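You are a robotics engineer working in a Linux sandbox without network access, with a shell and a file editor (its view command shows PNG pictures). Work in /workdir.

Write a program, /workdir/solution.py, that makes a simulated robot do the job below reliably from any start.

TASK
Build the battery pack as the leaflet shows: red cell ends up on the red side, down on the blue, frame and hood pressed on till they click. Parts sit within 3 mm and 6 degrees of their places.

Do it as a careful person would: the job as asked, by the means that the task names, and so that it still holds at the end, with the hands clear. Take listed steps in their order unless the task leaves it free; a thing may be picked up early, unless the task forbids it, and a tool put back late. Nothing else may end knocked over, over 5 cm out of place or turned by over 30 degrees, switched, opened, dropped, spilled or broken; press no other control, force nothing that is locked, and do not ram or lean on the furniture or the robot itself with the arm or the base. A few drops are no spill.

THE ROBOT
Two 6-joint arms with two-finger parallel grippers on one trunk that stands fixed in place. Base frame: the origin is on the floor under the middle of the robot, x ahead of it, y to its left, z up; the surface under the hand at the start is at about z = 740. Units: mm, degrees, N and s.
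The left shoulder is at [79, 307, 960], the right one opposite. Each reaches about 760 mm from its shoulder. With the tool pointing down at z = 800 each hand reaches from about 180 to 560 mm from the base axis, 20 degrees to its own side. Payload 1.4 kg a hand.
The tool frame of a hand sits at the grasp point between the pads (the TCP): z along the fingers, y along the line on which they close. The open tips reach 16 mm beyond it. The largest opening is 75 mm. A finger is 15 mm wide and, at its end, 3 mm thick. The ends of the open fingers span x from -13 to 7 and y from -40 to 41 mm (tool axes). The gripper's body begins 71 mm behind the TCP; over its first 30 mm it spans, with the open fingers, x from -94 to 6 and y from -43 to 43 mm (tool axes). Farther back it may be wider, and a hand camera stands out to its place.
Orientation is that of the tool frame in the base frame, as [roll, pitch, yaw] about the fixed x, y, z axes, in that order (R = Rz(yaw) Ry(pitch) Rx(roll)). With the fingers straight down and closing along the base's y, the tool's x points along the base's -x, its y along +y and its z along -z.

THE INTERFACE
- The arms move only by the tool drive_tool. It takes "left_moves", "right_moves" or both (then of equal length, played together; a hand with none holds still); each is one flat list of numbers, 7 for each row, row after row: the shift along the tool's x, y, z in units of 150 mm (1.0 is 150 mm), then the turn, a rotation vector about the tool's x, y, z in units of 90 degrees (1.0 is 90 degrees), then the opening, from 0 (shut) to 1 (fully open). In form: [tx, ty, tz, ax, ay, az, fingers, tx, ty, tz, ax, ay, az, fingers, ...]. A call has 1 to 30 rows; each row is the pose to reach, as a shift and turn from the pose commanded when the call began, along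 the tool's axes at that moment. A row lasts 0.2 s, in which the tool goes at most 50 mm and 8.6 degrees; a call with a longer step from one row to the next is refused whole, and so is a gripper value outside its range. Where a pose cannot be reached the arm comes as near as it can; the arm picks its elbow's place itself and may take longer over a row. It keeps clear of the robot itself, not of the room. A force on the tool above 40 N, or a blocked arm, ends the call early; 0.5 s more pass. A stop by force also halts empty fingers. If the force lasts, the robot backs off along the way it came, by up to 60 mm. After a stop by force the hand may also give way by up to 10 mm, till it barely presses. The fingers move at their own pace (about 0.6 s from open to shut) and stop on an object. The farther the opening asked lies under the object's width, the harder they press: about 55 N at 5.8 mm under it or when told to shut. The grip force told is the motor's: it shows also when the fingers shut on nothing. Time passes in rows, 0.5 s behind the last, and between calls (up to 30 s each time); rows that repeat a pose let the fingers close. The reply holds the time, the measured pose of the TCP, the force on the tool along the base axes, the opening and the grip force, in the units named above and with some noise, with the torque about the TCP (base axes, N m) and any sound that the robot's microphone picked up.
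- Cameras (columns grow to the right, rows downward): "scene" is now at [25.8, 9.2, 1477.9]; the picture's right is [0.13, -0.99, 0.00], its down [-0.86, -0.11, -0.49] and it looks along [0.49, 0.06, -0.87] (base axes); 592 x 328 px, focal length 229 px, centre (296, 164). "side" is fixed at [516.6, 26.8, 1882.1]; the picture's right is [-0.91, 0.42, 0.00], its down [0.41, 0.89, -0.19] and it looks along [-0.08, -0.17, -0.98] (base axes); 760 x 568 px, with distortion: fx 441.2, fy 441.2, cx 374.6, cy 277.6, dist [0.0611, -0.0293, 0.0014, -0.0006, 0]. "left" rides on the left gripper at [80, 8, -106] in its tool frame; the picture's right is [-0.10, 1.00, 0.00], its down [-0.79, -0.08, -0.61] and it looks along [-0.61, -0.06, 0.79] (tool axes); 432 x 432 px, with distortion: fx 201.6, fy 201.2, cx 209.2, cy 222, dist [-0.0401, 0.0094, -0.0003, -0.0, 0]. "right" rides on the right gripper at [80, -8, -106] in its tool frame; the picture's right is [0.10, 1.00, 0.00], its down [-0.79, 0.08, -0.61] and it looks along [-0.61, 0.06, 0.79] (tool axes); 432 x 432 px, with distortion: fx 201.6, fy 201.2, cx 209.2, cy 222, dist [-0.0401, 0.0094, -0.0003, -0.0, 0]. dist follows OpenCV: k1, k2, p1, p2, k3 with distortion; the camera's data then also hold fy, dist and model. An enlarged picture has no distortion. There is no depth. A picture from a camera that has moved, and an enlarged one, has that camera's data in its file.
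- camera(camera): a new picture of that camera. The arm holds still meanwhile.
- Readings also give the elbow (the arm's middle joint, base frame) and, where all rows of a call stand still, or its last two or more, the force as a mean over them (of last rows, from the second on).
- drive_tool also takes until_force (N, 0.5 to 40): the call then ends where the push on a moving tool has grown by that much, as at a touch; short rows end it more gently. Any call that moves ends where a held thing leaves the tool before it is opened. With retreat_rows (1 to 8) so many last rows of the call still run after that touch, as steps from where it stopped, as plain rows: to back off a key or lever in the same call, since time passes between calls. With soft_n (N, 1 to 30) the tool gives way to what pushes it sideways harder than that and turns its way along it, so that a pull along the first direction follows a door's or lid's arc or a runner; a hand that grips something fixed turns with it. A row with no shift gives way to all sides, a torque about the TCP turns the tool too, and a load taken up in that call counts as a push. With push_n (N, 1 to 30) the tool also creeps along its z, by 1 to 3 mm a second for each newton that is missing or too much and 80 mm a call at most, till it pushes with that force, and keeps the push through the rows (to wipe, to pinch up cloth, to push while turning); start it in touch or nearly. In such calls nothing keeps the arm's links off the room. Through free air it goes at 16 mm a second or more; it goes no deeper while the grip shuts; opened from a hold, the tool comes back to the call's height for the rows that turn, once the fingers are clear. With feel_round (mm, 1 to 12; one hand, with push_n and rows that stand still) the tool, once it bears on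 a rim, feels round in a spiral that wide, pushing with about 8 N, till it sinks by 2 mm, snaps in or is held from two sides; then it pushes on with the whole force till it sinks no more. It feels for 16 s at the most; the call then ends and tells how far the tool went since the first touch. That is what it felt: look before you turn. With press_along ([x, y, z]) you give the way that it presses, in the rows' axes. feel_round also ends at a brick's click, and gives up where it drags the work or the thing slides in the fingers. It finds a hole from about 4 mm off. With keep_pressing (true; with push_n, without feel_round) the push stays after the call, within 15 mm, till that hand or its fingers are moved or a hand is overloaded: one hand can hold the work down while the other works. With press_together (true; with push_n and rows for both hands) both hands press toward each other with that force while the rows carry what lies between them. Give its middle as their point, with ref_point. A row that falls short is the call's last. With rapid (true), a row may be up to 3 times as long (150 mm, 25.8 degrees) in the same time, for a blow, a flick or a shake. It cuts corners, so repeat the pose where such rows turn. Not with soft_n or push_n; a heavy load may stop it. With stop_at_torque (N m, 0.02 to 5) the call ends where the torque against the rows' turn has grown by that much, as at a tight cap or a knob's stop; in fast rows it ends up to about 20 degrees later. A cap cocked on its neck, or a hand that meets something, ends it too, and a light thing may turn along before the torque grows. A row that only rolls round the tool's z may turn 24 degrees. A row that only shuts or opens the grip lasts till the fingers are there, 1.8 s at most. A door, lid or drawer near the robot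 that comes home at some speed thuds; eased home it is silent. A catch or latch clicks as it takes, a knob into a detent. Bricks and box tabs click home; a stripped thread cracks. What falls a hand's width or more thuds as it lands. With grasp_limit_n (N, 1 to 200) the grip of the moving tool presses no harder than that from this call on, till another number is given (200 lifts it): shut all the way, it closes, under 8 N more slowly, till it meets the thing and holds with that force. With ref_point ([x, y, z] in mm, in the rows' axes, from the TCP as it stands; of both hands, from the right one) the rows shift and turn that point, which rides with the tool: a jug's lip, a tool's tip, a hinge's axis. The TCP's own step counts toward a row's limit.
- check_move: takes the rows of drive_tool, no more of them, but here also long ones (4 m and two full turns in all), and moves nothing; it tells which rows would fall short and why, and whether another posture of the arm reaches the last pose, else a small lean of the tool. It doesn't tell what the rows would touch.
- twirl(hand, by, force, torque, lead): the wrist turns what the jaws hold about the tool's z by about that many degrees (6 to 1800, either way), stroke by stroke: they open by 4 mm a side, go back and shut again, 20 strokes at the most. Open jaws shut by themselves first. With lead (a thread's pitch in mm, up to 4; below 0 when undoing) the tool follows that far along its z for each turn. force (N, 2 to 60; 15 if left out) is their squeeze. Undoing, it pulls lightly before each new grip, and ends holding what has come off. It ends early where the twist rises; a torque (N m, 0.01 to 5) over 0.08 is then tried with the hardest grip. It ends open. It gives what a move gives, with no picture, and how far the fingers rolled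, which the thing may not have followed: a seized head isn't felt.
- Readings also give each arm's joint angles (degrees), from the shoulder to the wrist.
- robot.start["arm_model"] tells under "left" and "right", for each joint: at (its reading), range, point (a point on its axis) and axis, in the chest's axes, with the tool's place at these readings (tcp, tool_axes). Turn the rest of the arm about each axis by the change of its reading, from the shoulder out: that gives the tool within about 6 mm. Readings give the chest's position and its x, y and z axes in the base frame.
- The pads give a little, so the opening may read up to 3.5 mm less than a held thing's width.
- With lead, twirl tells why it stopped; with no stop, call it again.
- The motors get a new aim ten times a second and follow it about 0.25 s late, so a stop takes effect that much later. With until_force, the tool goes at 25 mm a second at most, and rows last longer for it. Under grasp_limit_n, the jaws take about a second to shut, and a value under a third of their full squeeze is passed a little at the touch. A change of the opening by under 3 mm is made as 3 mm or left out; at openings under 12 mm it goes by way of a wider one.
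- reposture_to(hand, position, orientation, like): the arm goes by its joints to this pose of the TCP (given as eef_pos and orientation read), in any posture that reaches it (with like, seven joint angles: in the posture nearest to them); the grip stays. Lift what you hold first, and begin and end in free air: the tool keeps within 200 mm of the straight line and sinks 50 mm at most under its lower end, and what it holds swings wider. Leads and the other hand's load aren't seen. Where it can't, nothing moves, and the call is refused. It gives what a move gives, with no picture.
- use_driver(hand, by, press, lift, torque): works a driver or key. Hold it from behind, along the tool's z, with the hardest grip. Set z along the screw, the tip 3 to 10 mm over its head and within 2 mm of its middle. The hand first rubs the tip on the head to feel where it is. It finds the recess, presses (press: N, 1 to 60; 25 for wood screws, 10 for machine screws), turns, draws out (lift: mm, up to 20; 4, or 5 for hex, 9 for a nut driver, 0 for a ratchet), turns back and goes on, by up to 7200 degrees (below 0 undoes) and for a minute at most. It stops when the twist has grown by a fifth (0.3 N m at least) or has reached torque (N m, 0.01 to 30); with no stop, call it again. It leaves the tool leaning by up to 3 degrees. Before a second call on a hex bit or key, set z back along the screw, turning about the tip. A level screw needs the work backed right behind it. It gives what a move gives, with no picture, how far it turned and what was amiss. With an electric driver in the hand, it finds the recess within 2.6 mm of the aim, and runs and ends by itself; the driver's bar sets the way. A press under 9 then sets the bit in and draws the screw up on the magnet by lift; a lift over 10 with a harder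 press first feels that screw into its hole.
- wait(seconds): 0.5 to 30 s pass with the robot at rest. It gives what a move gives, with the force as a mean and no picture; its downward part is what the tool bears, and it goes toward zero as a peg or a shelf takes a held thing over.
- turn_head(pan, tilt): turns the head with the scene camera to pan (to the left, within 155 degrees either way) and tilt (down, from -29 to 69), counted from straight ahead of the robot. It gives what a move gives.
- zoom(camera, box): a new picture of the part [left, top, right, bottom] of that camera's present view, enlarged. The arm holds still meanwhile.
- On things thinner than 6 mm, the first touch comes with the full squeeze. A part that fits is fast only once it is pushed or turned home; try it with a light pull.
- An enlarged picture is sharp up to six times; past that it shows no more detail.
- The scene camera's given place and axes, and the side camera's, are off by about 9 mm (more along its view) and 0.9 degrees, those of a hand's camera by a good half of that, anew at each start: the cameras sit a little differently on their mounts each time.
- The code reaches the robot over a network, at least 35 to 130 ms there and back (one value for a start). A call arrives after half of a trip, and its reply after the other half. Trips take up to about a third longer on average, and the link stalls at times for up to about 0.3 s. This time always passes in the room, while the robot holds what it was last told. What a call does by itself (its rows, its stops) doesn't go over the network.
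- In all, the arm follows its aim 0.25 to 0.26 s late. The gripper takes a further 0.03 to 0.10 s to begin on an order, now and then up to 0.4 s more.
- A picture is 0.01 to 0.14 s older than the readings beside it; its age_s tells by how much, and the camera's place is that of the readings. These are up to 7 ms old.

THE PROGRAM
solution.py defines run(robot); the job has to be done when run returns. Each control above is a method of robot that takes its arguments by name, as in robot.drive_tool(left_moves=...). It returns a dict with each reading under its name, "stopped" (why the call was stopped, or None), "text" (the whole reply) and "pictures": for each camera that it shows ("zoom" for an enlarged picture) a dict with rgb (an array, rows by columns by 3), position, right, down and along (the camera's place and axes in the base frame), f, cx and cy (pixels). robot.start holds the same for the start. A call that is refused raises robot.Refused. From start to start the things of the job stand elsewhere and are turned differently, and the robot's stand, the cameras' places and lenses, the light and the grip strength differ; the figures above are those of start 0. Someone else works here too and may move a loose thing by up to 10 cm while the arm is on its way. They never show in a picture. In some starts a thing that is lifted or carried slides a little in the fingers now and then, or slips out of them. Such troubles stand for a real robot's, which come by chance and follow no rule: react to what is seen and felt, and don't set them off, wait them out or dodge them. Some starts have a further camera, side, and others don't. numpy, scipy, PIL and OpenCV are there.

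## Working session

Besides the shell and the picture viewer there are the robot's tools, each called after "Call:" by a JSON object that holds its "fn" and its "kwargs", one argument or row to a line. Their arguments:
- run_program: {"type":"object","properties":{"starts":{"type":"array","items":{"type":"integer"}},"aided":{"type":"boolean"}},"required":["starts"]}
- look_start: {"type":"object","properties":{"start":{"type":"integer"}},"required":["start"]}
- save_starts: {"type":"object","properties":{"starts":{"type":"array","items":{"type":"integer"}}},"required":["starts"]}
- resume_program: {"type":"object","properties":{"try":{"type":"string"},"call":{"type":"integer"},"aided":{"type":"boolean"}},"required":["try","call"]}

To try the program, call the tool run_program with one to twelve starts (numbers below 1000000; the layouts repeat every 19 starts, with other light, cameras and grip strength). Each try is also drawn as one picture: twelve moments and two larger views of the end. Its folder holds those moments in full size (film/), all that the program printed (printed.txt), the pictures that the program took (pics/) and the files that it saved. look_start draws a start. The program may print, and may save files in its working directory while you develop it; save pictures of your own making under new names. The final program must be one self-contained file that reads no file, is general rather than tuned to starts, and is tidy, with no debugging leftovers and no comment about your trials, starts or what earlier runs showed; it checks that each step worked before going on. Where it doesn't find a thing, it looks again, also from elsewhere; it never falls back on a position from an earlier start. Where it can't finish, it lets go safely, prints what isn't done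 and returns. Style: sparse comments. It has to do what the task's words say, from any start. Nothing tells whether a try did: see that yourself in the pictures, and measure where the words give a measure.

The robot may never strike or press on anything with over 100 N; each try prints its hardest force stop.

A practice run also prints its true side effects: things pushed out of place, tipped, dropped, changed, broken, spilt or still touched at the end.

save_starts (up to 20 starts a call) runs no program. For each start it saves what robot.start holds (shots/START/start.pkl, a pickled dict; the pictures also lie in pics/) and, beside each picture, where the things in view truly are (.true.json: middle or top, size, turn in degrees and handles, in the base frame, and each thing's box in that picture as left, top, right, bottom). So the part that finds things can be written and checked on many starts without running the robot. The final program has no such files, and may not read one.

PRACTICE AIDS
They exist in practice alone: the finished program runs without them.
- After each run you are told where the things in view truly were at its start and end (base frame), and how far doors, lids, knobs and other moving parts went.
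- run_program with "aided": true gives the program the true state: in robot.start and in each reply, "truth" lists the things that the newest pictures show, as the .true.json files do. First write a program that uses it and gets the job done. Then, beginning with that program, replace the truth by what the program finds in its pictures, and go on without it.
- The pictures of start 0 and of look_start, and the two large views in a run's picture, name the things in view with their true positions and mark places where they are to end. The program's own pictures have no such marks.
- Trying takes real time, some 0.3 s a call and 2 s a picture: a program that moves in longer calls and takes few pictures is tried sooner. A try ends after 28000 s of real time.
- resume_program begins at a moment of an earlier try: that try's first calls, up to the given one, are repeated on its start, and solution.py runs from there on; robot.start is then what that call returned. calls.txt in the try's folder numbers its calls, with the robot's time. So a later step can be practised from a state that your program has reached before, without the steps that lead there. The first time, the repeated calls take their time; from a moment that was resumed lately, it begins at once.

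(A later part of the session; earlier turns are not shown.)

Call:
{"fn": "run_program", "kwargs": {
  "starts": [312,313,314,316,317,318,319,320,321,322,323,324]
}}

```text
start 312: the program ran to its end; ended at 1043 s after 582 calls; force stops 0; side effects: none; picture: runs/075_start312/film.png
truly, at the start (base frame, mm): green pack cell middle [706.0, 105.0, 775.0], turned 11.0 degrees; green pack cell middle [619.0, 76.0, 775.0], turned -162.0 degrees; green pack cell middle [495.0, 59.0, 775.0], turned -165.0 degrees; green pack cell middle [572.0, 216.0, 779.0], turned -68.0 degrees; green pack cell middle [507.0, 243.0, 779.0], turned -68.0 degrees; green pack cell middle [535.0, 308.0, 779.0], turned -68.0 degrees; red bus bar middle [561.0, -386.0, 754.0], turned 90.0 degrees; blue bus bar middle [473.0, -495.0, 754.0], turned -119.0 degrees; green circuit board middle [429.0, -223.0, 749.0], turned 83.0 degrees; white spacer frame middle [511.0, -97.0, 749.0], turned -17.0 degrees; clear pack hood middle [675.0, -334.0, 773.0], turned -152.0 degrees; yellow cell holder middle [530.0, 253.0, 751.0], turned -68.0 degrees; thing middle [621.0, 565.0, 778.0], turned -90.0 degrees
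truly, at the end (base frame, mm): green pack cell middle [667.0, -14.0, 789.0], turned -11.0 degrees; green pack cell middle [667.0, -66.0, 789.0], turned -170.0 degrees; green pack cell middle [667.0, -40.0, 789.0], turned 173.0 degrees; green pack cell middle [693.0, -66.0, 789.0], turned -79.0 degrees; green pack cell middle [693.0, -39.0, 789.0], turned -102.0 degrees; green pack cell middle [693.0, -14.0, 789.0], turned -87.0 degrees; red bus bar middle [667.0, -40.0, 838.0], turned -90.0 degrees; blue bus bar middle [693.0, -40.0, 838.0], turned -91.0 degrees; green circuit board middle [679.0, -40.0, 842.0], turned -90.0 degrees; white spacer frame middle [680.0, -40.0, 822.0], turned -90.0 degrees; clear pack hood middle [680.0, -40.0, 824.0], turned 90.0 degrees
The pack is built.

start 313: the program ran to its end; ended at 1078 s after 591 calls; force stops 0; side effects: none; picture: runs/075_start313/film.png
truly, at the start (base frame, mm): green pack cell middle [554.0, 284.0, 775.0], turned 102.0 degrees; green pack cell middle [416.0, 232.0, 775.0], turned -115.0 degrees; green pack cell middle [469.0, 256.0, 775.0], turned 156.0 degrees; green pack cell middle [493.0, 349.0, 779.0], turned -92.0 degrees; green pack cell middle [445.0, 400.0, 779.0], turned -92.0 degrees; green pack cell middle [496.0, 449.0, 779.0], turned -92.0 degrees; red bus bar middle [321.0, -124.0, 754.0], turned -107.0 degrees; blue bus bar middle [497.0, -40.0, 754.0], turned -93.0 degrees; green circuit board middle [485.0, 139.0, 749.0], turned -84.0 degrees; white spacer frame middle [354.0, 146.0, 749.0], turned 36.0 degrees; clear pack hood middle [728.0, -62.0, 773.0], turned -97.0 degrees; yellow cell holder middle [470.0, 400.0, 751.0], turned -92.0 degrees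; pack base middle [630.0, 160.0, 781.0], turned -90.0 degrees
truly, at the end (base frame, mm): green pack cell middle [617.0, 161.0, 789.0], turned 93.0 degrees; green pack cell middle [617.0, 186.0, 789.0], turned -135.0 degrees; green pack cell middle [617.0, 134.0, 789.0], turned 148.0 degrees; green pack cell middle [643.0, 135.0, 789.0], turned -122.0 degrees; green pack cell middle [643.0, 186.0, 789.0], turned -111.0 degrees; green pack cell middle [643.0, 161.0, 789.0], turned -111.0 degrees; red bus bar middle [616.0, 161.0, 838.0], turned -90.0 degrees; blue bus bar middle [642.0, 160.0, 838.0], turned -90.0 degrees; green circuit board middle [629.0, 160.0, 842.0], turned -92.0 degrees; white spacer frame middle [630.0, 160.0, 822.0], turned 90.0 degrees; clear pack hood middle [630.0, 160.0, 824.0], turned 89.0 degrees
Setback: left arm: stopped in row 9 (left hand): the held thing left the tool; the commanded pose is now the measured one
Setback: left arm: stopped in row 9 (left hand): the held thing left the tool; the commanded pose is now the measured one
The pack is built.

start 314: the program ran to its end; ended at 1085 s after 603 calls; force stops 0; side effects: none; picture: runs/075_start314/film.png
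truly, at the start (base frame, mm): green pack cell middle [582.0, 251.0, 775.0], turned -121.0 degrees; green pack cell middle [750.0, 132.0, 775.0], turned -93.0 degrees; green pack cell middle [451.0, 7.0, 775.0], turned 155.0 degrees; green pack cell middle [506.0, 183.0, 779.0], turned -64.0 degrees; green pack cell middle [439.0, 206.0, 779.0], turned -64.0 degrees; green pack cell middle [462.0, 273.0, 779.0], turned -64.0 degrees; red bus bar middle [557.0, -474.0, 754.0], turned -166.0 degrees; blue bus bar middle [500.0, -395.0, 754.0], turned -14.0 degrees; green circuit board middle [559.0, -295.0, 749.0], turned -23.0 degrees; white spacer frame middle [511.0, -170.0, 749.0], turned -5.0 degrees; clear pack hood middle [710.0, -235.0, 773.0], turned -21.0 degrees; yellow cell holder middle [462.0, 217.0, 751.0], turned -64.0 degrees; thing middle [621.0, 565.0, 778.0], turned -90.0 degrees
truly, at the end (base frame, mm): green pack cell middle [667.0, -67.0, 789.0], turned -109.0 degrees; green pack cell middle [667.0, -15.0, 789.0], turned -113.0 degrees; green pack cell middle [666.0, -40.0, 789.0], turned 137.0 degrees; green pack cell middle [693.0, -67.0, 789.0], turned -95.0 degrees; green pack cell middle [693.0, -41.0, 789.0], turned -96.0 degrees; green pack cell middle [693.0, -15.0, 789.0], turned -94.0 degrees; red bus bar middle [666.0, -40.0, 838.0], turned -91.0 degrees; blue bus bar middle [693.0, -40.0, 838.0], turned -91.0 degrees; green circuit board middle [679.0, -40.0, 842.0], turned -90.0 degrees; white spacer frame middle [680.0, -40.0, 822.0], turned 89.0 degrees; clear pack hood middle [680.0, -40.0, 824.0], turned 90.0 degrees
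Setback: something is in the way of the right hand
Setback: right arm: stopped in row 5 (right hand): the held thing left the tool; the commanded pose is now the measured one
The pack is built.

start 316: the program ran to its end; ended at 1023 s after 562 calls; force stops 0; side effects: none; picture: runs/075_start316/film.png
truly, at the start (base frame, mm): green pack cell middle [563.0, 60.0, 775.0], turned 19.0 degrees; green pack cell middle [483.0, -40.0, 775.0], turned 91.0 degrees; green pack cell middle [500.0, 65.0, 775.0], turned 178.0 degrees; green pack cell middle [484.0, 221.0, 779.0], turned -105.0 degrees; green pack cell middle [449.0, 282.0, 779.0], turned -105.0 degrees; green pack cell middle [510.0, 317.0, 779.0], turned -105.0 degrees; red bus bar middle [419.0, -493.0, 754.0], turned 51.0 degrees; blue bus bar middle [369.0, -95.0, 754.0], turned -14.0 degrees; green circuit board middle [398.0, -294.0, 749.0], turned 60.0 degrees; white spacer frame middle [552.0, -215.0, 749.0], turned 150.0 degrees; clear pack hood middle [642.0, -390.0, 773.0], turned 73.0 degrees; yellow cell holder middle [473.0, 275.0, 751.0], turned -105.0 degrees; thing middle [521.0, 565.0, 778.0], turned -90.0 degrees; pack base middle [580.0, -40.0, 781.0], turned -90.0 degrees; thing middle [627.0, 565.0, 778.0], turned -90.0 degrees
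truly, at the end (base frame, mm): green pack cell middle [568.0, -40.0, 789.0], turned 12.0 degrees; green pack cell middle [567.0, -66.0, 789.0], turned 82.0 degrees; green pack cell middle [567.0, -14.0, 789.0], turned 178.0 degrees; green pack cell middle [593.0, -39.0, 789.0], turned -132.0 degrees; green pack cell middle [594.0, -66.0, 789.0], turned -132.0 degrees; green pack cell middle [593.0, -14.0, 789.0], turned -134.0 degrees; red bus bar middle [567.0, -40.0, 838.0], turned -90.0 degrees; blue bus bar middle [593.0, -40.0, 838.0], turned -90.0 degrees; green circuit board middle [579.0, -40.0, 842.0], turned -90.0 degrees; white spacer frame middle [580.0, -40.0, 822.0], turned 90.0 degrees; clear pack hood middle [580.0, -40.0, 824.0], turned 91.0 degrees
The pack is built.

start 317: the program ran to its end; ended at 825 s after 468 calls; force stops 0; side effects: none; picture: runs/075_start317/film.png
truly, at the start (base frame, mm): green pack cell middle [629.0, 63.0, 775.0], turned -51.0 degrees; green pack cell middle [489.0, 49.0, 775.0], turned -92.0 degrees; green pack cell middle [595.0, 12.0, 775.0], turned 7.0 degrees; green pack cell middle [521.0, 113.0, 779.0], turned -83.0 degrees; green pack cell middle [466.0, 156.0, 779.0], turned -83.0 degrees; green pack cell middle [510.0, 212.0, 779.0], turned -83.0 degrees; red bus bar middle [507.0, -421.0, 754.0], turned 54.0 degrees; blue bus bar middle [647.0, -311.0, 754.0], turned -69.0 degrees; green circuit board middle [482.0, -96.0, 749.0], turned -117.0 degrees; white spacer frame middle [333.0, -116.0, 749.0], turned 115.0 degrees; clear pack hood middle [331.0, -307.0, 773.0], turned 85.0 degrees; thing middle [571.0, 465.0, 778.0], turned -90.0 degrees; pack base middle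 [630.0, -140.0, 781.0], turned -90.0 degrees; yellow cell holder middle [490.0, 159.0, 751.0], turned -83.0 degrees; thing middle [571.0, 675.0, 778.0], turned -90.0 degrees; thing middle [677.0, 465.0, 778.0], turned -90.0 degrees
truly, at the end (base frame, mm): green pack cell middle [618.0, -114.0, 789.0], turned -59.0 degrees; green pack cell middle [618.0, -140.0, 789.0], turned -111.0 degrees; green pack cell middle [618.0, -166.0, 789.0], turned -12.0 degrees; green pack cell middle [644.0, -166.0, 789.0], turned -102.0 degrees; green pack cell middle [643.0, -140.0, 789.0], turned -124.0 degrees; green pack cell middle [643.0, -114.0, 789.0], turned -102.0 degrees; red bus bar middle [618.0, -140.0, 838.0], turned -91.0 degrees; blue bus bar middle [644.0, -140.0, 838.0], turned -90.0 degrees; green circuit board middle [631.0, -141.0, 842.0], turned -90.0 degrees; white spacer frame middle [630.0, -140.0, 822.0], turned 90.0 degrees; clear pack hood middle [630.0, -140.0, 824.0], turned 90.0 degrees
The pack is built.

start 318: the program ran to its end; ended at 1016 s after 521 calls; force stops 0; side effects: none; picture: runs/075_start318/film.png
truly, at the start (base frame, mm): green pack cell middle [528.0, 654.0, 775.0], turned -154.0 degrees; green pack cell middle [516.0, 372.0, 775.0], turned 18.0 degrees; green pack cell middle [406.0, 261.0, 775.0], turned -151.0 degrees; green pack cell middle [428.0, 398.0, 779.0], turned -87.0 degrees; green pack cell middle [376.0, 446.0, 779.0], turned -87.0 degrees; green pack cell middle [423.0, 498.0, 779.0], turned -87.0 degrees; red bus bar middle [458.0, -92.0, 754.0], turned 68.0 degrees; blue bus bar middle [402.0, 161.0, 754.0], turned 95.0 degrees; green circuit board middle [499.0,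 69.0, 749.0], turned -23.0 degrees; white spacer frame middle [538.0, -87.0, 749.0], turned -97.0 degrees; clear pack hood middle [739.0, -105.0, 773.0], turned -34.0 degrees; thing middle [569.0, -345.0, 779.0], turned -90.0 degrees; yellow cell holder middle [401.0, 447.0, 751.0], turned -87.0 degrees; thing middle [677.0, -345.0, 779.0], turned -90.0 degrees
truly, at the end (base frame, mm): green pack cell middle [617.0, 234.0, 789.0], turned 156.0 degrees; green pack cell middle [617.0, 260.0, 789.0], turned 11.0 degrees; green pack cell middle [617.0, 285.0, 789.0], turned -142.0 degrees; green pack cell middle [643.0, 234.0, 789.0], turned -117.0 degrees; green pack cell middle [643.0, 285.0, 789.0], turned -107.0 degrees; green pack cell middle [643.0, 260.0, 789.0], turned -103.0 degrees; red bus bar middle [617.0, 260.0, 838.0], turned -90.0 degrees; blue bus bar middle [644.0, 260.0, 838.0], turned -89.0 degrees; green circuit board middle [630.0, 260.0, 842.0], turned -89.0 degrees; white spacer frame middle [630.0, 259.0, 822.0], turned -90.0 degrees; clear pack hood middle [630.0, 259.0, 824.0], turned 91.0 degrees
The pack is built.

start 319: the program ran to its end; ended at 1027 s after 570 calls; force stops 0; side effects: none; picture: runs/075_start319/film.png
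truly, at the start (base frame, mm): green pack cell middle [671.0, 223.0, 775.0], turned -95.0 degrees; green pack cell middle [615.0, 351.0, 775.0], turned -135.0 degrees; green pack cell middle [359.0, 362.0, 775.0], turned 93.0 degrees; green pack cell middle [526.0, 289.0, 779.0], turned -98.0 degrees; green pack cell middle [483.0, 345.0, 779.0], turned -98.0 degrees; green pack cell middle [540.0, 388.0, 779.0], turned -98.0 degrees; red bus bar middle [414.0, -347.0, 754.0], turned -61.0 degrees; blue bus bar middle [394.0, -82.0, 754.0], turned -5.0 degrees; green circuit board middle [489.0, 135.0, 749.0], turned -141.0 degrees; white spacer frame middle [535.0, -107.0, 749.0], turned -142.0 degrees; clear pack hood middle [553.0, -250.0, 773.0], turned -48.0 degrees; yellow cell holder middle [508.0, 342.0, 751.0], turned -98.0 degrees; pack base middle [630.0, 60.0, 781.0], turned -90.0 degrees; thing middle [571.0, 665.0, 778.0], turned -90.0 degrees
truly, at the end (base frame, mm): green pack cell middle [617.0, 34.0, 789.0], turned -120.0 degrees; green pack cell middle [617.0, 60.0, 789.0], turned -166.0 degrees; green pack cell middle [617.0, 86.0, 789.0], turned 33.0 degrees; green pack cell middle [643.0, 60.0, 789.0], turned -124.0 degrees; green pack cell middle [643.0, 34.0, 789.0], turned -146.0 degrees; green pack cell middle [643.0, 86.0, 789.0], turned -120.0 degrees; red bus bar middle [617.0, 60.0, 838.0], turned -90.0 degrees; blue bus bar middle [642.0, 60.0, 838.0], turned -90.0 degrees; green circuit board middle [629.0, 60.0, 842.0], turned -90.0 degrees; white spacer frame middle [630.0, 60.0, 822.0], turned -90.0 degrees; clear pack hood middle [630.0, 60.0, 824.0], turned 89.0 degrees
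Setback: the hood does not sit in the fingers
The pack is built.

start 320: the program ran to its end; ended at 1073 s after 619 calls; force stops 0; side effects: none; picture: runs/075_start320/film.png
truly, at the start (base frame, mm): green pack cell middle [399.0, 304.0, 775.0], turned -75.0 degrees; green pack cell middle [427.0, 19.0, 775.0], turned 3.0 degrees; green pack cell middle [450.0, -63.0, 775.0], turned -168.0 degrees; green pack cell middle [618.0, 187.0, 779.0], turned -67.0 degrees; green pack cell middle [552.0, 213.0, 779.0], turned -67.0 degrees; green pack cell middle [578.0, 279.0, 779.0], turned -67.0 degrees; red bus bar middle [437.0, -468.0, 754.0], turned 68.0 degrees; blue bus bar middle [398.0, -294.0, 754.0], turned 86.0 degrees; green circuit board middle [314.0, -45.0, 749.0], turned 83.0 degrees; white spacer frame middle [534.0, -278.0, 749.0], turned -86.0 degrees; clear pack hood middle [663.0, -275.0, 773.0], turned 9.0 degrees; thing middle [521.0, 565.0, 778.0], turned -90.0 degrees; pack base middle [580.0, -40.0, 781.0], turned -90.0 degrees; thing middle [627.0, 565.0, 778.0], turned -90.0 degrees; yellow cell holder middle [575.0, 223.0, 751.0], turned -67.0 degrees
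truly, at the end (base frame, mm): green pack cell middle [567.0, -40.0, 789.0], turned -106.0 degrees; green pack cell middle [567.0, -66.0, 789.0], turned -15.0 degrees; green pack cell middle [567.0, -14.0, 789.0], turned 174.0 degrees; green pack cell middle [594.0, -66.0, 789.0], turned -101.0 degrees; green pack cell middle [593.0, -40.0, 789.0], turned -84.0 degrees; green pack cell middle [593.0, -14.0, 789.0], turned -109.0 degrees; red bus bar middle [567.0, -40.0, 838.0], turned -90.0 degrees; blue bus bar middle [593.0, -40.0, 838.0], turned -90.0 degrees; green circuit board middle [579.0, -41.0, 842.0], turned -90.0 degrees; white spacer frame middle [580.0, -40.0, 822.0], turned -90.0 degrees; clear pack hood middle [580.0, -40.0, 824.0], turned 91.0 degrees
Setback: right arm: stopped in row 9 (right hand): the held thing left the tool; the commanded pose is now the measured one
The pack is built.

start 321: the program ran to its end; ended at 953 s after 563 calls; force stops 0; side effects: none; picture: runs/075_start321/film.png
truly, at the start (base frame, mm): green pack cell middle [520.0, 97.0, 775.0], turned -70.0 degrees; green pack cell middle [518.0, 197.0, 775.0], turned -157.0 degrees; green pack cell middle [540.0, -17.0, 775.0], turned -53.0 degrees; green pack cell middle [582.0, 299.0, 779.0], turned -75.0 degrees; green pack cell middle [521.0, 334.0, 779.0], turned -75.0 degrees; green pack cell middle [556.0, 395.0, 779.0], turned -75.0 degrees; red bus bar middle [404.0, -360.0, 754.0], turned -142.0 degrees; blue bus bar middle [495.0, -65.0, 754.0], turned 9.0 degrees; green circuit board middle [437.0, 41.0, 749.0], turned -104.0 degrees; white spacer frame middle [416.0, -208.0, 749.0], turned -7.0 degrees; clear pack hood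 middle [652.0, -211.0, 773.0], turned -111.0 degrees; yellow cell holder middle [545.0, 341.0, 751.0], turned -75.0 degrees; thing middle [571.0, 665.0, 778.0], turned -90.0 degrees; pack base middle [630.0, 60.0, 781.0], turned -90.0 degrees
truly, at the end (base frame, mm): green pack cell middle [617.0, 60.0, 789.0], turned -71.0 degrees; green pack cell middle [617.0, 34.0, 789.0], turned -175.0 degrees; green pack cell middle [616.0, 86.0, 789.0], turned -44.0 degrees; green pack cell middle [643.0, 34.0, 789.0], turned -121.0 degrees; green pack cell middle [643.0, 60.0, 789.0], turned -102.0 degrees; green pack cell middle [643.0, 86.0, 789.0], turned -105.0 degrees; red bus bar middle [616.0, 60.0, 838.0], turned -90.0 degrees; blue bus bar middle [642.0, 60.0, 838.0], turned -90.0 degrees; green circuit board middle [628.0, 60.0, 842.0], turned -90.0 degrees; white spacer frame middle [629.0, 60.0, 822.0], turned 90.0 degrees; clear pack hood middle [629.0, 60.0, 824.0], turned 90.0 degrees
Setback: the circuit board is not where it was
The pack is built.

start 322: the program ran to its end; ended at 1006 s after 575 calls; force stops 0; side effects: none; picture: runs/075_start322/film.png
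truly, at the start (base frame, mm): green pack cell middle [517.0, 149.0, 775.0], turned 120.0 degrees; green pack cell middle [606.0, 273.0, 775.0], turned -102.0 degrees; green pack cell middle [410.0, 202.0, 775.0], turned -2.0 degrees; green pack cell middle [484.0, 305.0, 779.0], turned -69.0 degrees; green pack cell middle [419.0, 334.0, 779.0], turned -69.0 degrees; green pack cell middle [449.0, 399.0, 779.0], turned -69.0 degrees; red bus bar middle [560.0, -198.0, 754.0], turned -32.0 degrees; blue bus bar middle [467.0, 69.0, 754.0], turned 79.0 degrees; green circuit board middle [375.0, 55.0, 749.0], turned 120.0 degrees; white spacer frame middle [368.0, -119.0, 749.0], turned -165.0 degrees; clear pack hood middle [668.0, -365.0, 773.0], turned -34.0 degrees; yellow cell holder middle [443.0, 343.0, 751.0], turned -69.0 degrees; thing middle [571.0, 665.0, 778.0], turned -90.0 degrees
truly, at the end (base frame, mm): green pack cell middle [617.0, 34.0, 789.0], turned 90.0 degrees; green pack cell middle [617.0, 60.0, 789.0], turned -123.0 degrees; green pack cell middle [618.0, 86.0, 789.0], turned -3.0 degrees; green pack cell middle [644.0, 34.0, 789.0], turned -102.0 degrees; green pack cell middle [643.0, 86.0, 789.0], turned -101.0 degrees; green pack cell middle [644.0, 60.0, 789.0], turned -93.0 degrees; red bus bar middle [617.0, 60.0, 838.0], turned -89.0 degrees; blue bus bar middle [643.0, 60.0, 838.0], turned -90.0 degrees; green circuit board middle [629.0, 60.0, 842.0], turned -90.0 degrees; white spacer frame middle [630.0, 60.0, 822.0], turned -90.0 degrees; clear pack hood middle [630.0, 60.0, 824.0], turned 90.0 degrees
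The pack is built.

start 323: the program ran to its end; ended at 976 s after 548 calls; force stops 0; side effects: none; picture: runs/075_start323/film.png
truly, at the start (base frame, mm): green pack cell middle [613.0, 86.0, 775.0], turned -39.0 degrees; green pack cell middle [519.0, 355.0, 775.0], turned -179.0 degrees; green pack cell middle [417.0, -35.0, 775.0], turned 68.0 degrees; green pack cell middle [500.0, 143.0, 779.0], turned -95.0 degrees; green pack cell middle [454.0, 197.0, 779.0], turned -95.0 degrees; green pack cell middle [508.0, 242.0, 779.0], turned -95.0 degrees; red bus bar middle [463.0, -233.0, 754.0], turned -24.0 degrees; blue bus bar middle [423.0, -150.0, 754.0], turned -162.0 degrees; green circuit board middle [425.0, -397.0, 749.0], turned 97.0 degrees; white spacer frame middle [318.0, 59.0, 749.0], turned -158.0 degrees; clear pack hood middle [553.0, -473.0, 773.0], turned 1.0 degrees; thing middle [521.0, 565.0, 778.0], turned -90.0 degrees; yellow cell holder middle [479.0, 195.0, 751.0], turned -95.0 degrees; pack base middle [580.0, -40.0, 781.0], turned -90.0 degrees; thing middle [627.0, 565.0, 778.0], turned -90.0 degrees
truly, at the end (base frame, mm): green pack cell middle [567.0, -66.0, 789.0], turned -58.0 degrees; green pack cell middle [567.0, -40.0, 789.0], turned 142.0 degrees; green pack cell middle [567.0, -14.0, 789.0], turned 57.0 degrees; green pack cell middle [594.0, -39.0, 789.0], turned -116.0 degrees; green pack cell middle [593.0, -65.0, 789.0], turned -124.0 degrees; green pack cell middle [593.0, -14.0, 789.0], turned -122.0 degrees; red bus bar middle [567.0, -40.0, 838.0], turned -91.0 degrees; blue bus bar middle [594.0, -39.0, 838.0], turned -91.0 degrees; green circuit board middle [581.0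, -39.0, 842.0], turned -90.0 degrees; white spacer frame middle [580.0, -40.0, 822.0], turned 89.0 degrees; clear pack hood middle [580.0, -40.0, 824.0], turned 89.0 degrees
The pack is built.

start 324: the program ran to its end; ended at 854 s after 484 calls; force stops 0; side effects: none; picture: runs/075_start324/film.png
truly, at the start (base frame, mm): green pack cell middle [473.0, 95.0, 775.0], turned -139.0 degrees; green pack cell middle [627.0, 187.0, 775.0], turned -171.0 degrees; green pack cell middle [333.0, -35.0, 775.0], turned 83.0 degrees; green pack cell middle [441.0, 266.0, 779.0], turned -70.0 degrees; green pack cell middle [377.0, 296.0, 779.0], turned -70.0 degrees; green pack cell middle [407.0, 360.0, 779.0], turned -70.0 degrees; red bus bar middle [471.0, -81.0, 754.0], turned -29.0 degrees; blue bus bar middle [641.0, -379.0, 754.0], turned 163.0 degrees; green circuit board middle [579.0, -251.0, 749.0], turned -173.0 degrees; white spacer frame middle [264.0, -144.0, 749.0], turned 89.0 degrees; clear pack hood middle [449.0, -201.0, 773.0], turned 154.0 degrees; yellow cell holder middle [401.0, 304.0, 751.0], turned -70.0 degrees; thing middle [519.0, -595.0, 779.0], turned -90.0 degrees; thing middle [521.0, 615.0, 778.0], turned -90.0 degrees; thing middle [627.0, -595.0, 779.0], turned -90.0 degrees; thing middle [627.0, 615.0, 778.0], turned -90.0 degrees
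truly, at the end (base frame, mm): green pack cell middle [567.0, 10.0, 789.0], turned -139.0 degrees; green pack cell middle [567.0, -16.0, 789.0], turned 169.0 degrees; green pack cell middle [567.0, 36.0, 789.0], turned 104.0 degrees; green pack cell middle [593.0, 10.0, 789.0], turned -110.0 degrees; green pack cell middle [593.0, 36.0, 789.0], turned -90.0 degrees; green pack cell middle [593.0, -16.0, 789.0], turned -101.0 degrees; red bus bar middle [566.0, 10.0, 838.0], turned -90.0 degrees; blue bus bar middle [592.0, 10.0, 838.0], turned -90.0 degrees; green circuit board middle [579.0, 10.0, 842.0], turned -90.0 degrees; white spacer frame middle [580.0, 10.0, 822.0], turned 90.0 degrees; clear pack hood middle [580.0, 10.0, 824.0], turned 89.0 degrees
The pack is built.
```

```bash
cd /workdir; ./lg 075_start314 | grep -B22 -A6 "in the way" | cut -c1-150; echo =========; ./lg 075_start319 | grep -B22 -A14 "does not sit" | cut -c1-150
```

```text
 see 207 l base q 0.68 moved [0.01 0.12 -0.1 0.07 0.28 -0.12]
 see 208 l blue q 0.75 moved [-2.97 4.43 -2.63 0.66 0.64 -0.29]
 see 209 r base q 0.70 moved [-0.94 0.24 -1.3 -0.06 0.15 0.07]
 see 210 r blue q 0.65 moved [-1.52 -0.42 0.24 -0.21 2.85 0.69]
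 see 211 l base q 0.68 moved [-0.06 0.43 0.19 0.16 0.23 -0.07]
 see 212 l blue q 0.77 moved [-0.56 1.39 -0.68 0.2 0.31 -0.2 ]
 servo [-0.49 1.53 -1.43] 0.36
 see 213 r base q 0.70 moved [-0.33 0.15 -0.11 0.03 -0.03 0.02]
 see 214 r blue q 0.69 moved [-1.15 -0.34 0.16 -0.09 1.82 0.57]
 see 215 l base q 0.69 moved [-0.06 0.46 0.18 0.13 0.2 -0.04]
 see 216 l blue q 0.76 moved [-0.63 1.28 -0.72 0.35 0.09 -0.32]
 servo [-0.93 -1.13 -1.68] 0.72
 see 217 r base q 0.71 moved [0.23 -1. 0.06 -0.12 -0.12 -0.13]
 see 218 r blue q 0.65 moved [-0.47 -0.23 0.03 0.02 0.94 0.07]
 see 219 l base q 0.69 moved [-0.06 0.43 -0.02 0.14 0.22 0. ]
 see 220 l blue q 0.76 moved [-0.78 1.45 -0.92 0.34 -0.29 -0.26]
 servo [0.26 0.33 5.42] 0.47
 see 221 r base q 0.72 moved [-0.08 -0.37 1.24 -0.05 -0.04 0.06]
 see 222 r blue q 0.66 moved [-0.36 -0.22 0.13 -0.19 0.82 -0.01]
 see 223 l base q 0.71 moved [-0.17 0.48 0.03 0.09 0.16 0.01]
 see 224 l blue q 0.74 moved [-0.42 0.53 -0.72 0.43 -0.43 -0.21]
 servo [0.53 0.24 8.02] 0.65
TROUBLE something is in the way of the right hand [627.6] 
 distrust left [-0.01 -0.01 -0. 0.01 -0.02 0.01 0.01 0.01 0. ] False
 distrust right [0.01 0.02 -0.01 0.01 0.02 -0.02 -0.02 0.04 -0.02] False
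 truth 1 []
survey [('holder', [462, 220, 751], 0), ('hood', [712, -238, 773], 90), ('board', [559, -297, 749], 0), ('red', [556, -478, 753], 0)]
WATCH [-137.45 -195.31 218.99 1. ] [12.24 45.16 56.74 38.06 -29.31 -28.79]
 see 225 r base q 0.74 moved [-1.29 1. -1.69 0.1 -0.16 0.13]
=========
 see 274 l hood q 0.75 moved [0.29 -0.83 -1.12 -0.27 -0.23 -0.04]
 servo [0.95 -0.29 1.43] 0.39
 see 275 l hood q 0.75 moved [-0.2 -0.33 0.13 -0.11 -0.09 -0.01]
 servo [-0.36 -0.75 -1.35] 0.30
 see 276 l hood q 0.76 moved [-0.48 0.28 -0.03 0.04 0.01 -0.12]
 servo [0.11 -0.4 -0.66] 0.31
 gripped 43.50 44.00
 see 277 l hood q 0.74 moved [-0.19 -0.43 -0.49 0.01 -0.06 -0.35]
INSERT hood q [-29.6 40.39 90.92 -18.65 -27.81 -10.98] [789.6]
WATCH [-133.75 -286.33 256.4 1. ] [15.3 34.31 67.19 42.82 -33.61 -41.4 ]
 see 278 r base q 0.74 moved [-0.42 0.67 0.98 -0.07 -0.12 0.08]
 see 279 l hood q 0.52 moved [4.62 -3.13 1.46 -0.45 -0.22 -0.54]
 see 280 r base q 0.73 moved [-0.5 -0.96 0.53 -0.06 0.05 -0.03]
 see 281 r hood q 0.44 moved [1.82 11.62 -2.24 -6.37 2.65 1.04]
 SLIP 68.32
 see 282 l hood q 0.55 moved [23.76 3.04 9.88 -0.97 -14.46 1.72]
 SLIP 171.19
 see 283 r base q 0.73 moved [-0.54 -1.21 0.37 -0.07 0.32 0. ]
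 see 284 r hood q 0.13 moved [0.68 -0.41 1.62 1.66 1.51 -0.5 ]
 see 285 r hood q 0.63 moved [-30.31 -9.69 -9.2 6.81 11.88 -1.94]
 SLIP 301.37
 GATE 69.88
TROUBLE the hood does not sit in the fingers [812.9] 
 see 286 l hood q 0.41 moved [-24.59 8.48 -7.98 5.85 12.18 2.31]
 push 1 moved [-0.79 4.67 -9.26] clicks 1
 down [13.59 0.62 4.96 -0.02 -1.84 -0.15] 42.90
 distrust left [2. 0.03 0.02 0.15 -0.61 -0.97 -0.24 0. 0.14] False
 distrust right [0. 0. 0. 0. 0. 0. 0. 0. 0.] False
 truth 2 []
survey [('holder', [511, 344, 751], 0), ('hood', [421, 156, 773], 89)]
 handle 287 [0.52, 0.52]
 see 288 l hood q 0.68 moved [3.64 3.76 -2.2 0.63 -0.13 0.02]
TAKE hood left final q [-0.09 41.82 102.25 39.62 19.67 -79.24] cost 3.63 [888.7]
 see 289 l hood q 0.74 moved [0.84 1.73 3.15 -0.25 -0.04 -0.24]
 see 290 l hood q 0.73 moved [-0.61 -0.04 0.22 0.05 0.05 -0.19]
 servo [0.09 0.33 0.76] 0.41
 see 291 l hood q 0.76 moved [0.56 0.65 -0.66 0.02 -0.05 0. ]
```

```bash
cd /workdir; python3 build.py final; python3 lint.py; cp solution.py old/final_076.py; mkdir -p old/v076; cp kin.py vis.py parts.py survey.py plan.py arm.py eyes.py job.py old/v076/; diff old/final_073.py solution.py; grep -n -E "open\(|pickle|truth|/workdir|trace_|print\(" solution.py
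```

```text
attrs never read set()
dev words []
1414c1414
<                 raise Trouble('the %s arm %s' % (self.name, 'was stopped' if self.reply['stopped'] else 'fell short'))
---
>                 raise Trouble('%s arm: %s' % (self.name, self.reply['stopped'] or 'it fell short'))
2320:                print('Setback:', trouble)
2334:                print('Setback:', trouble)
2335:        print('Not done: ' + ', '.join(NAMES[kind] for kind, _ in self.todo) if self.todo else 'The pack is built.')
```

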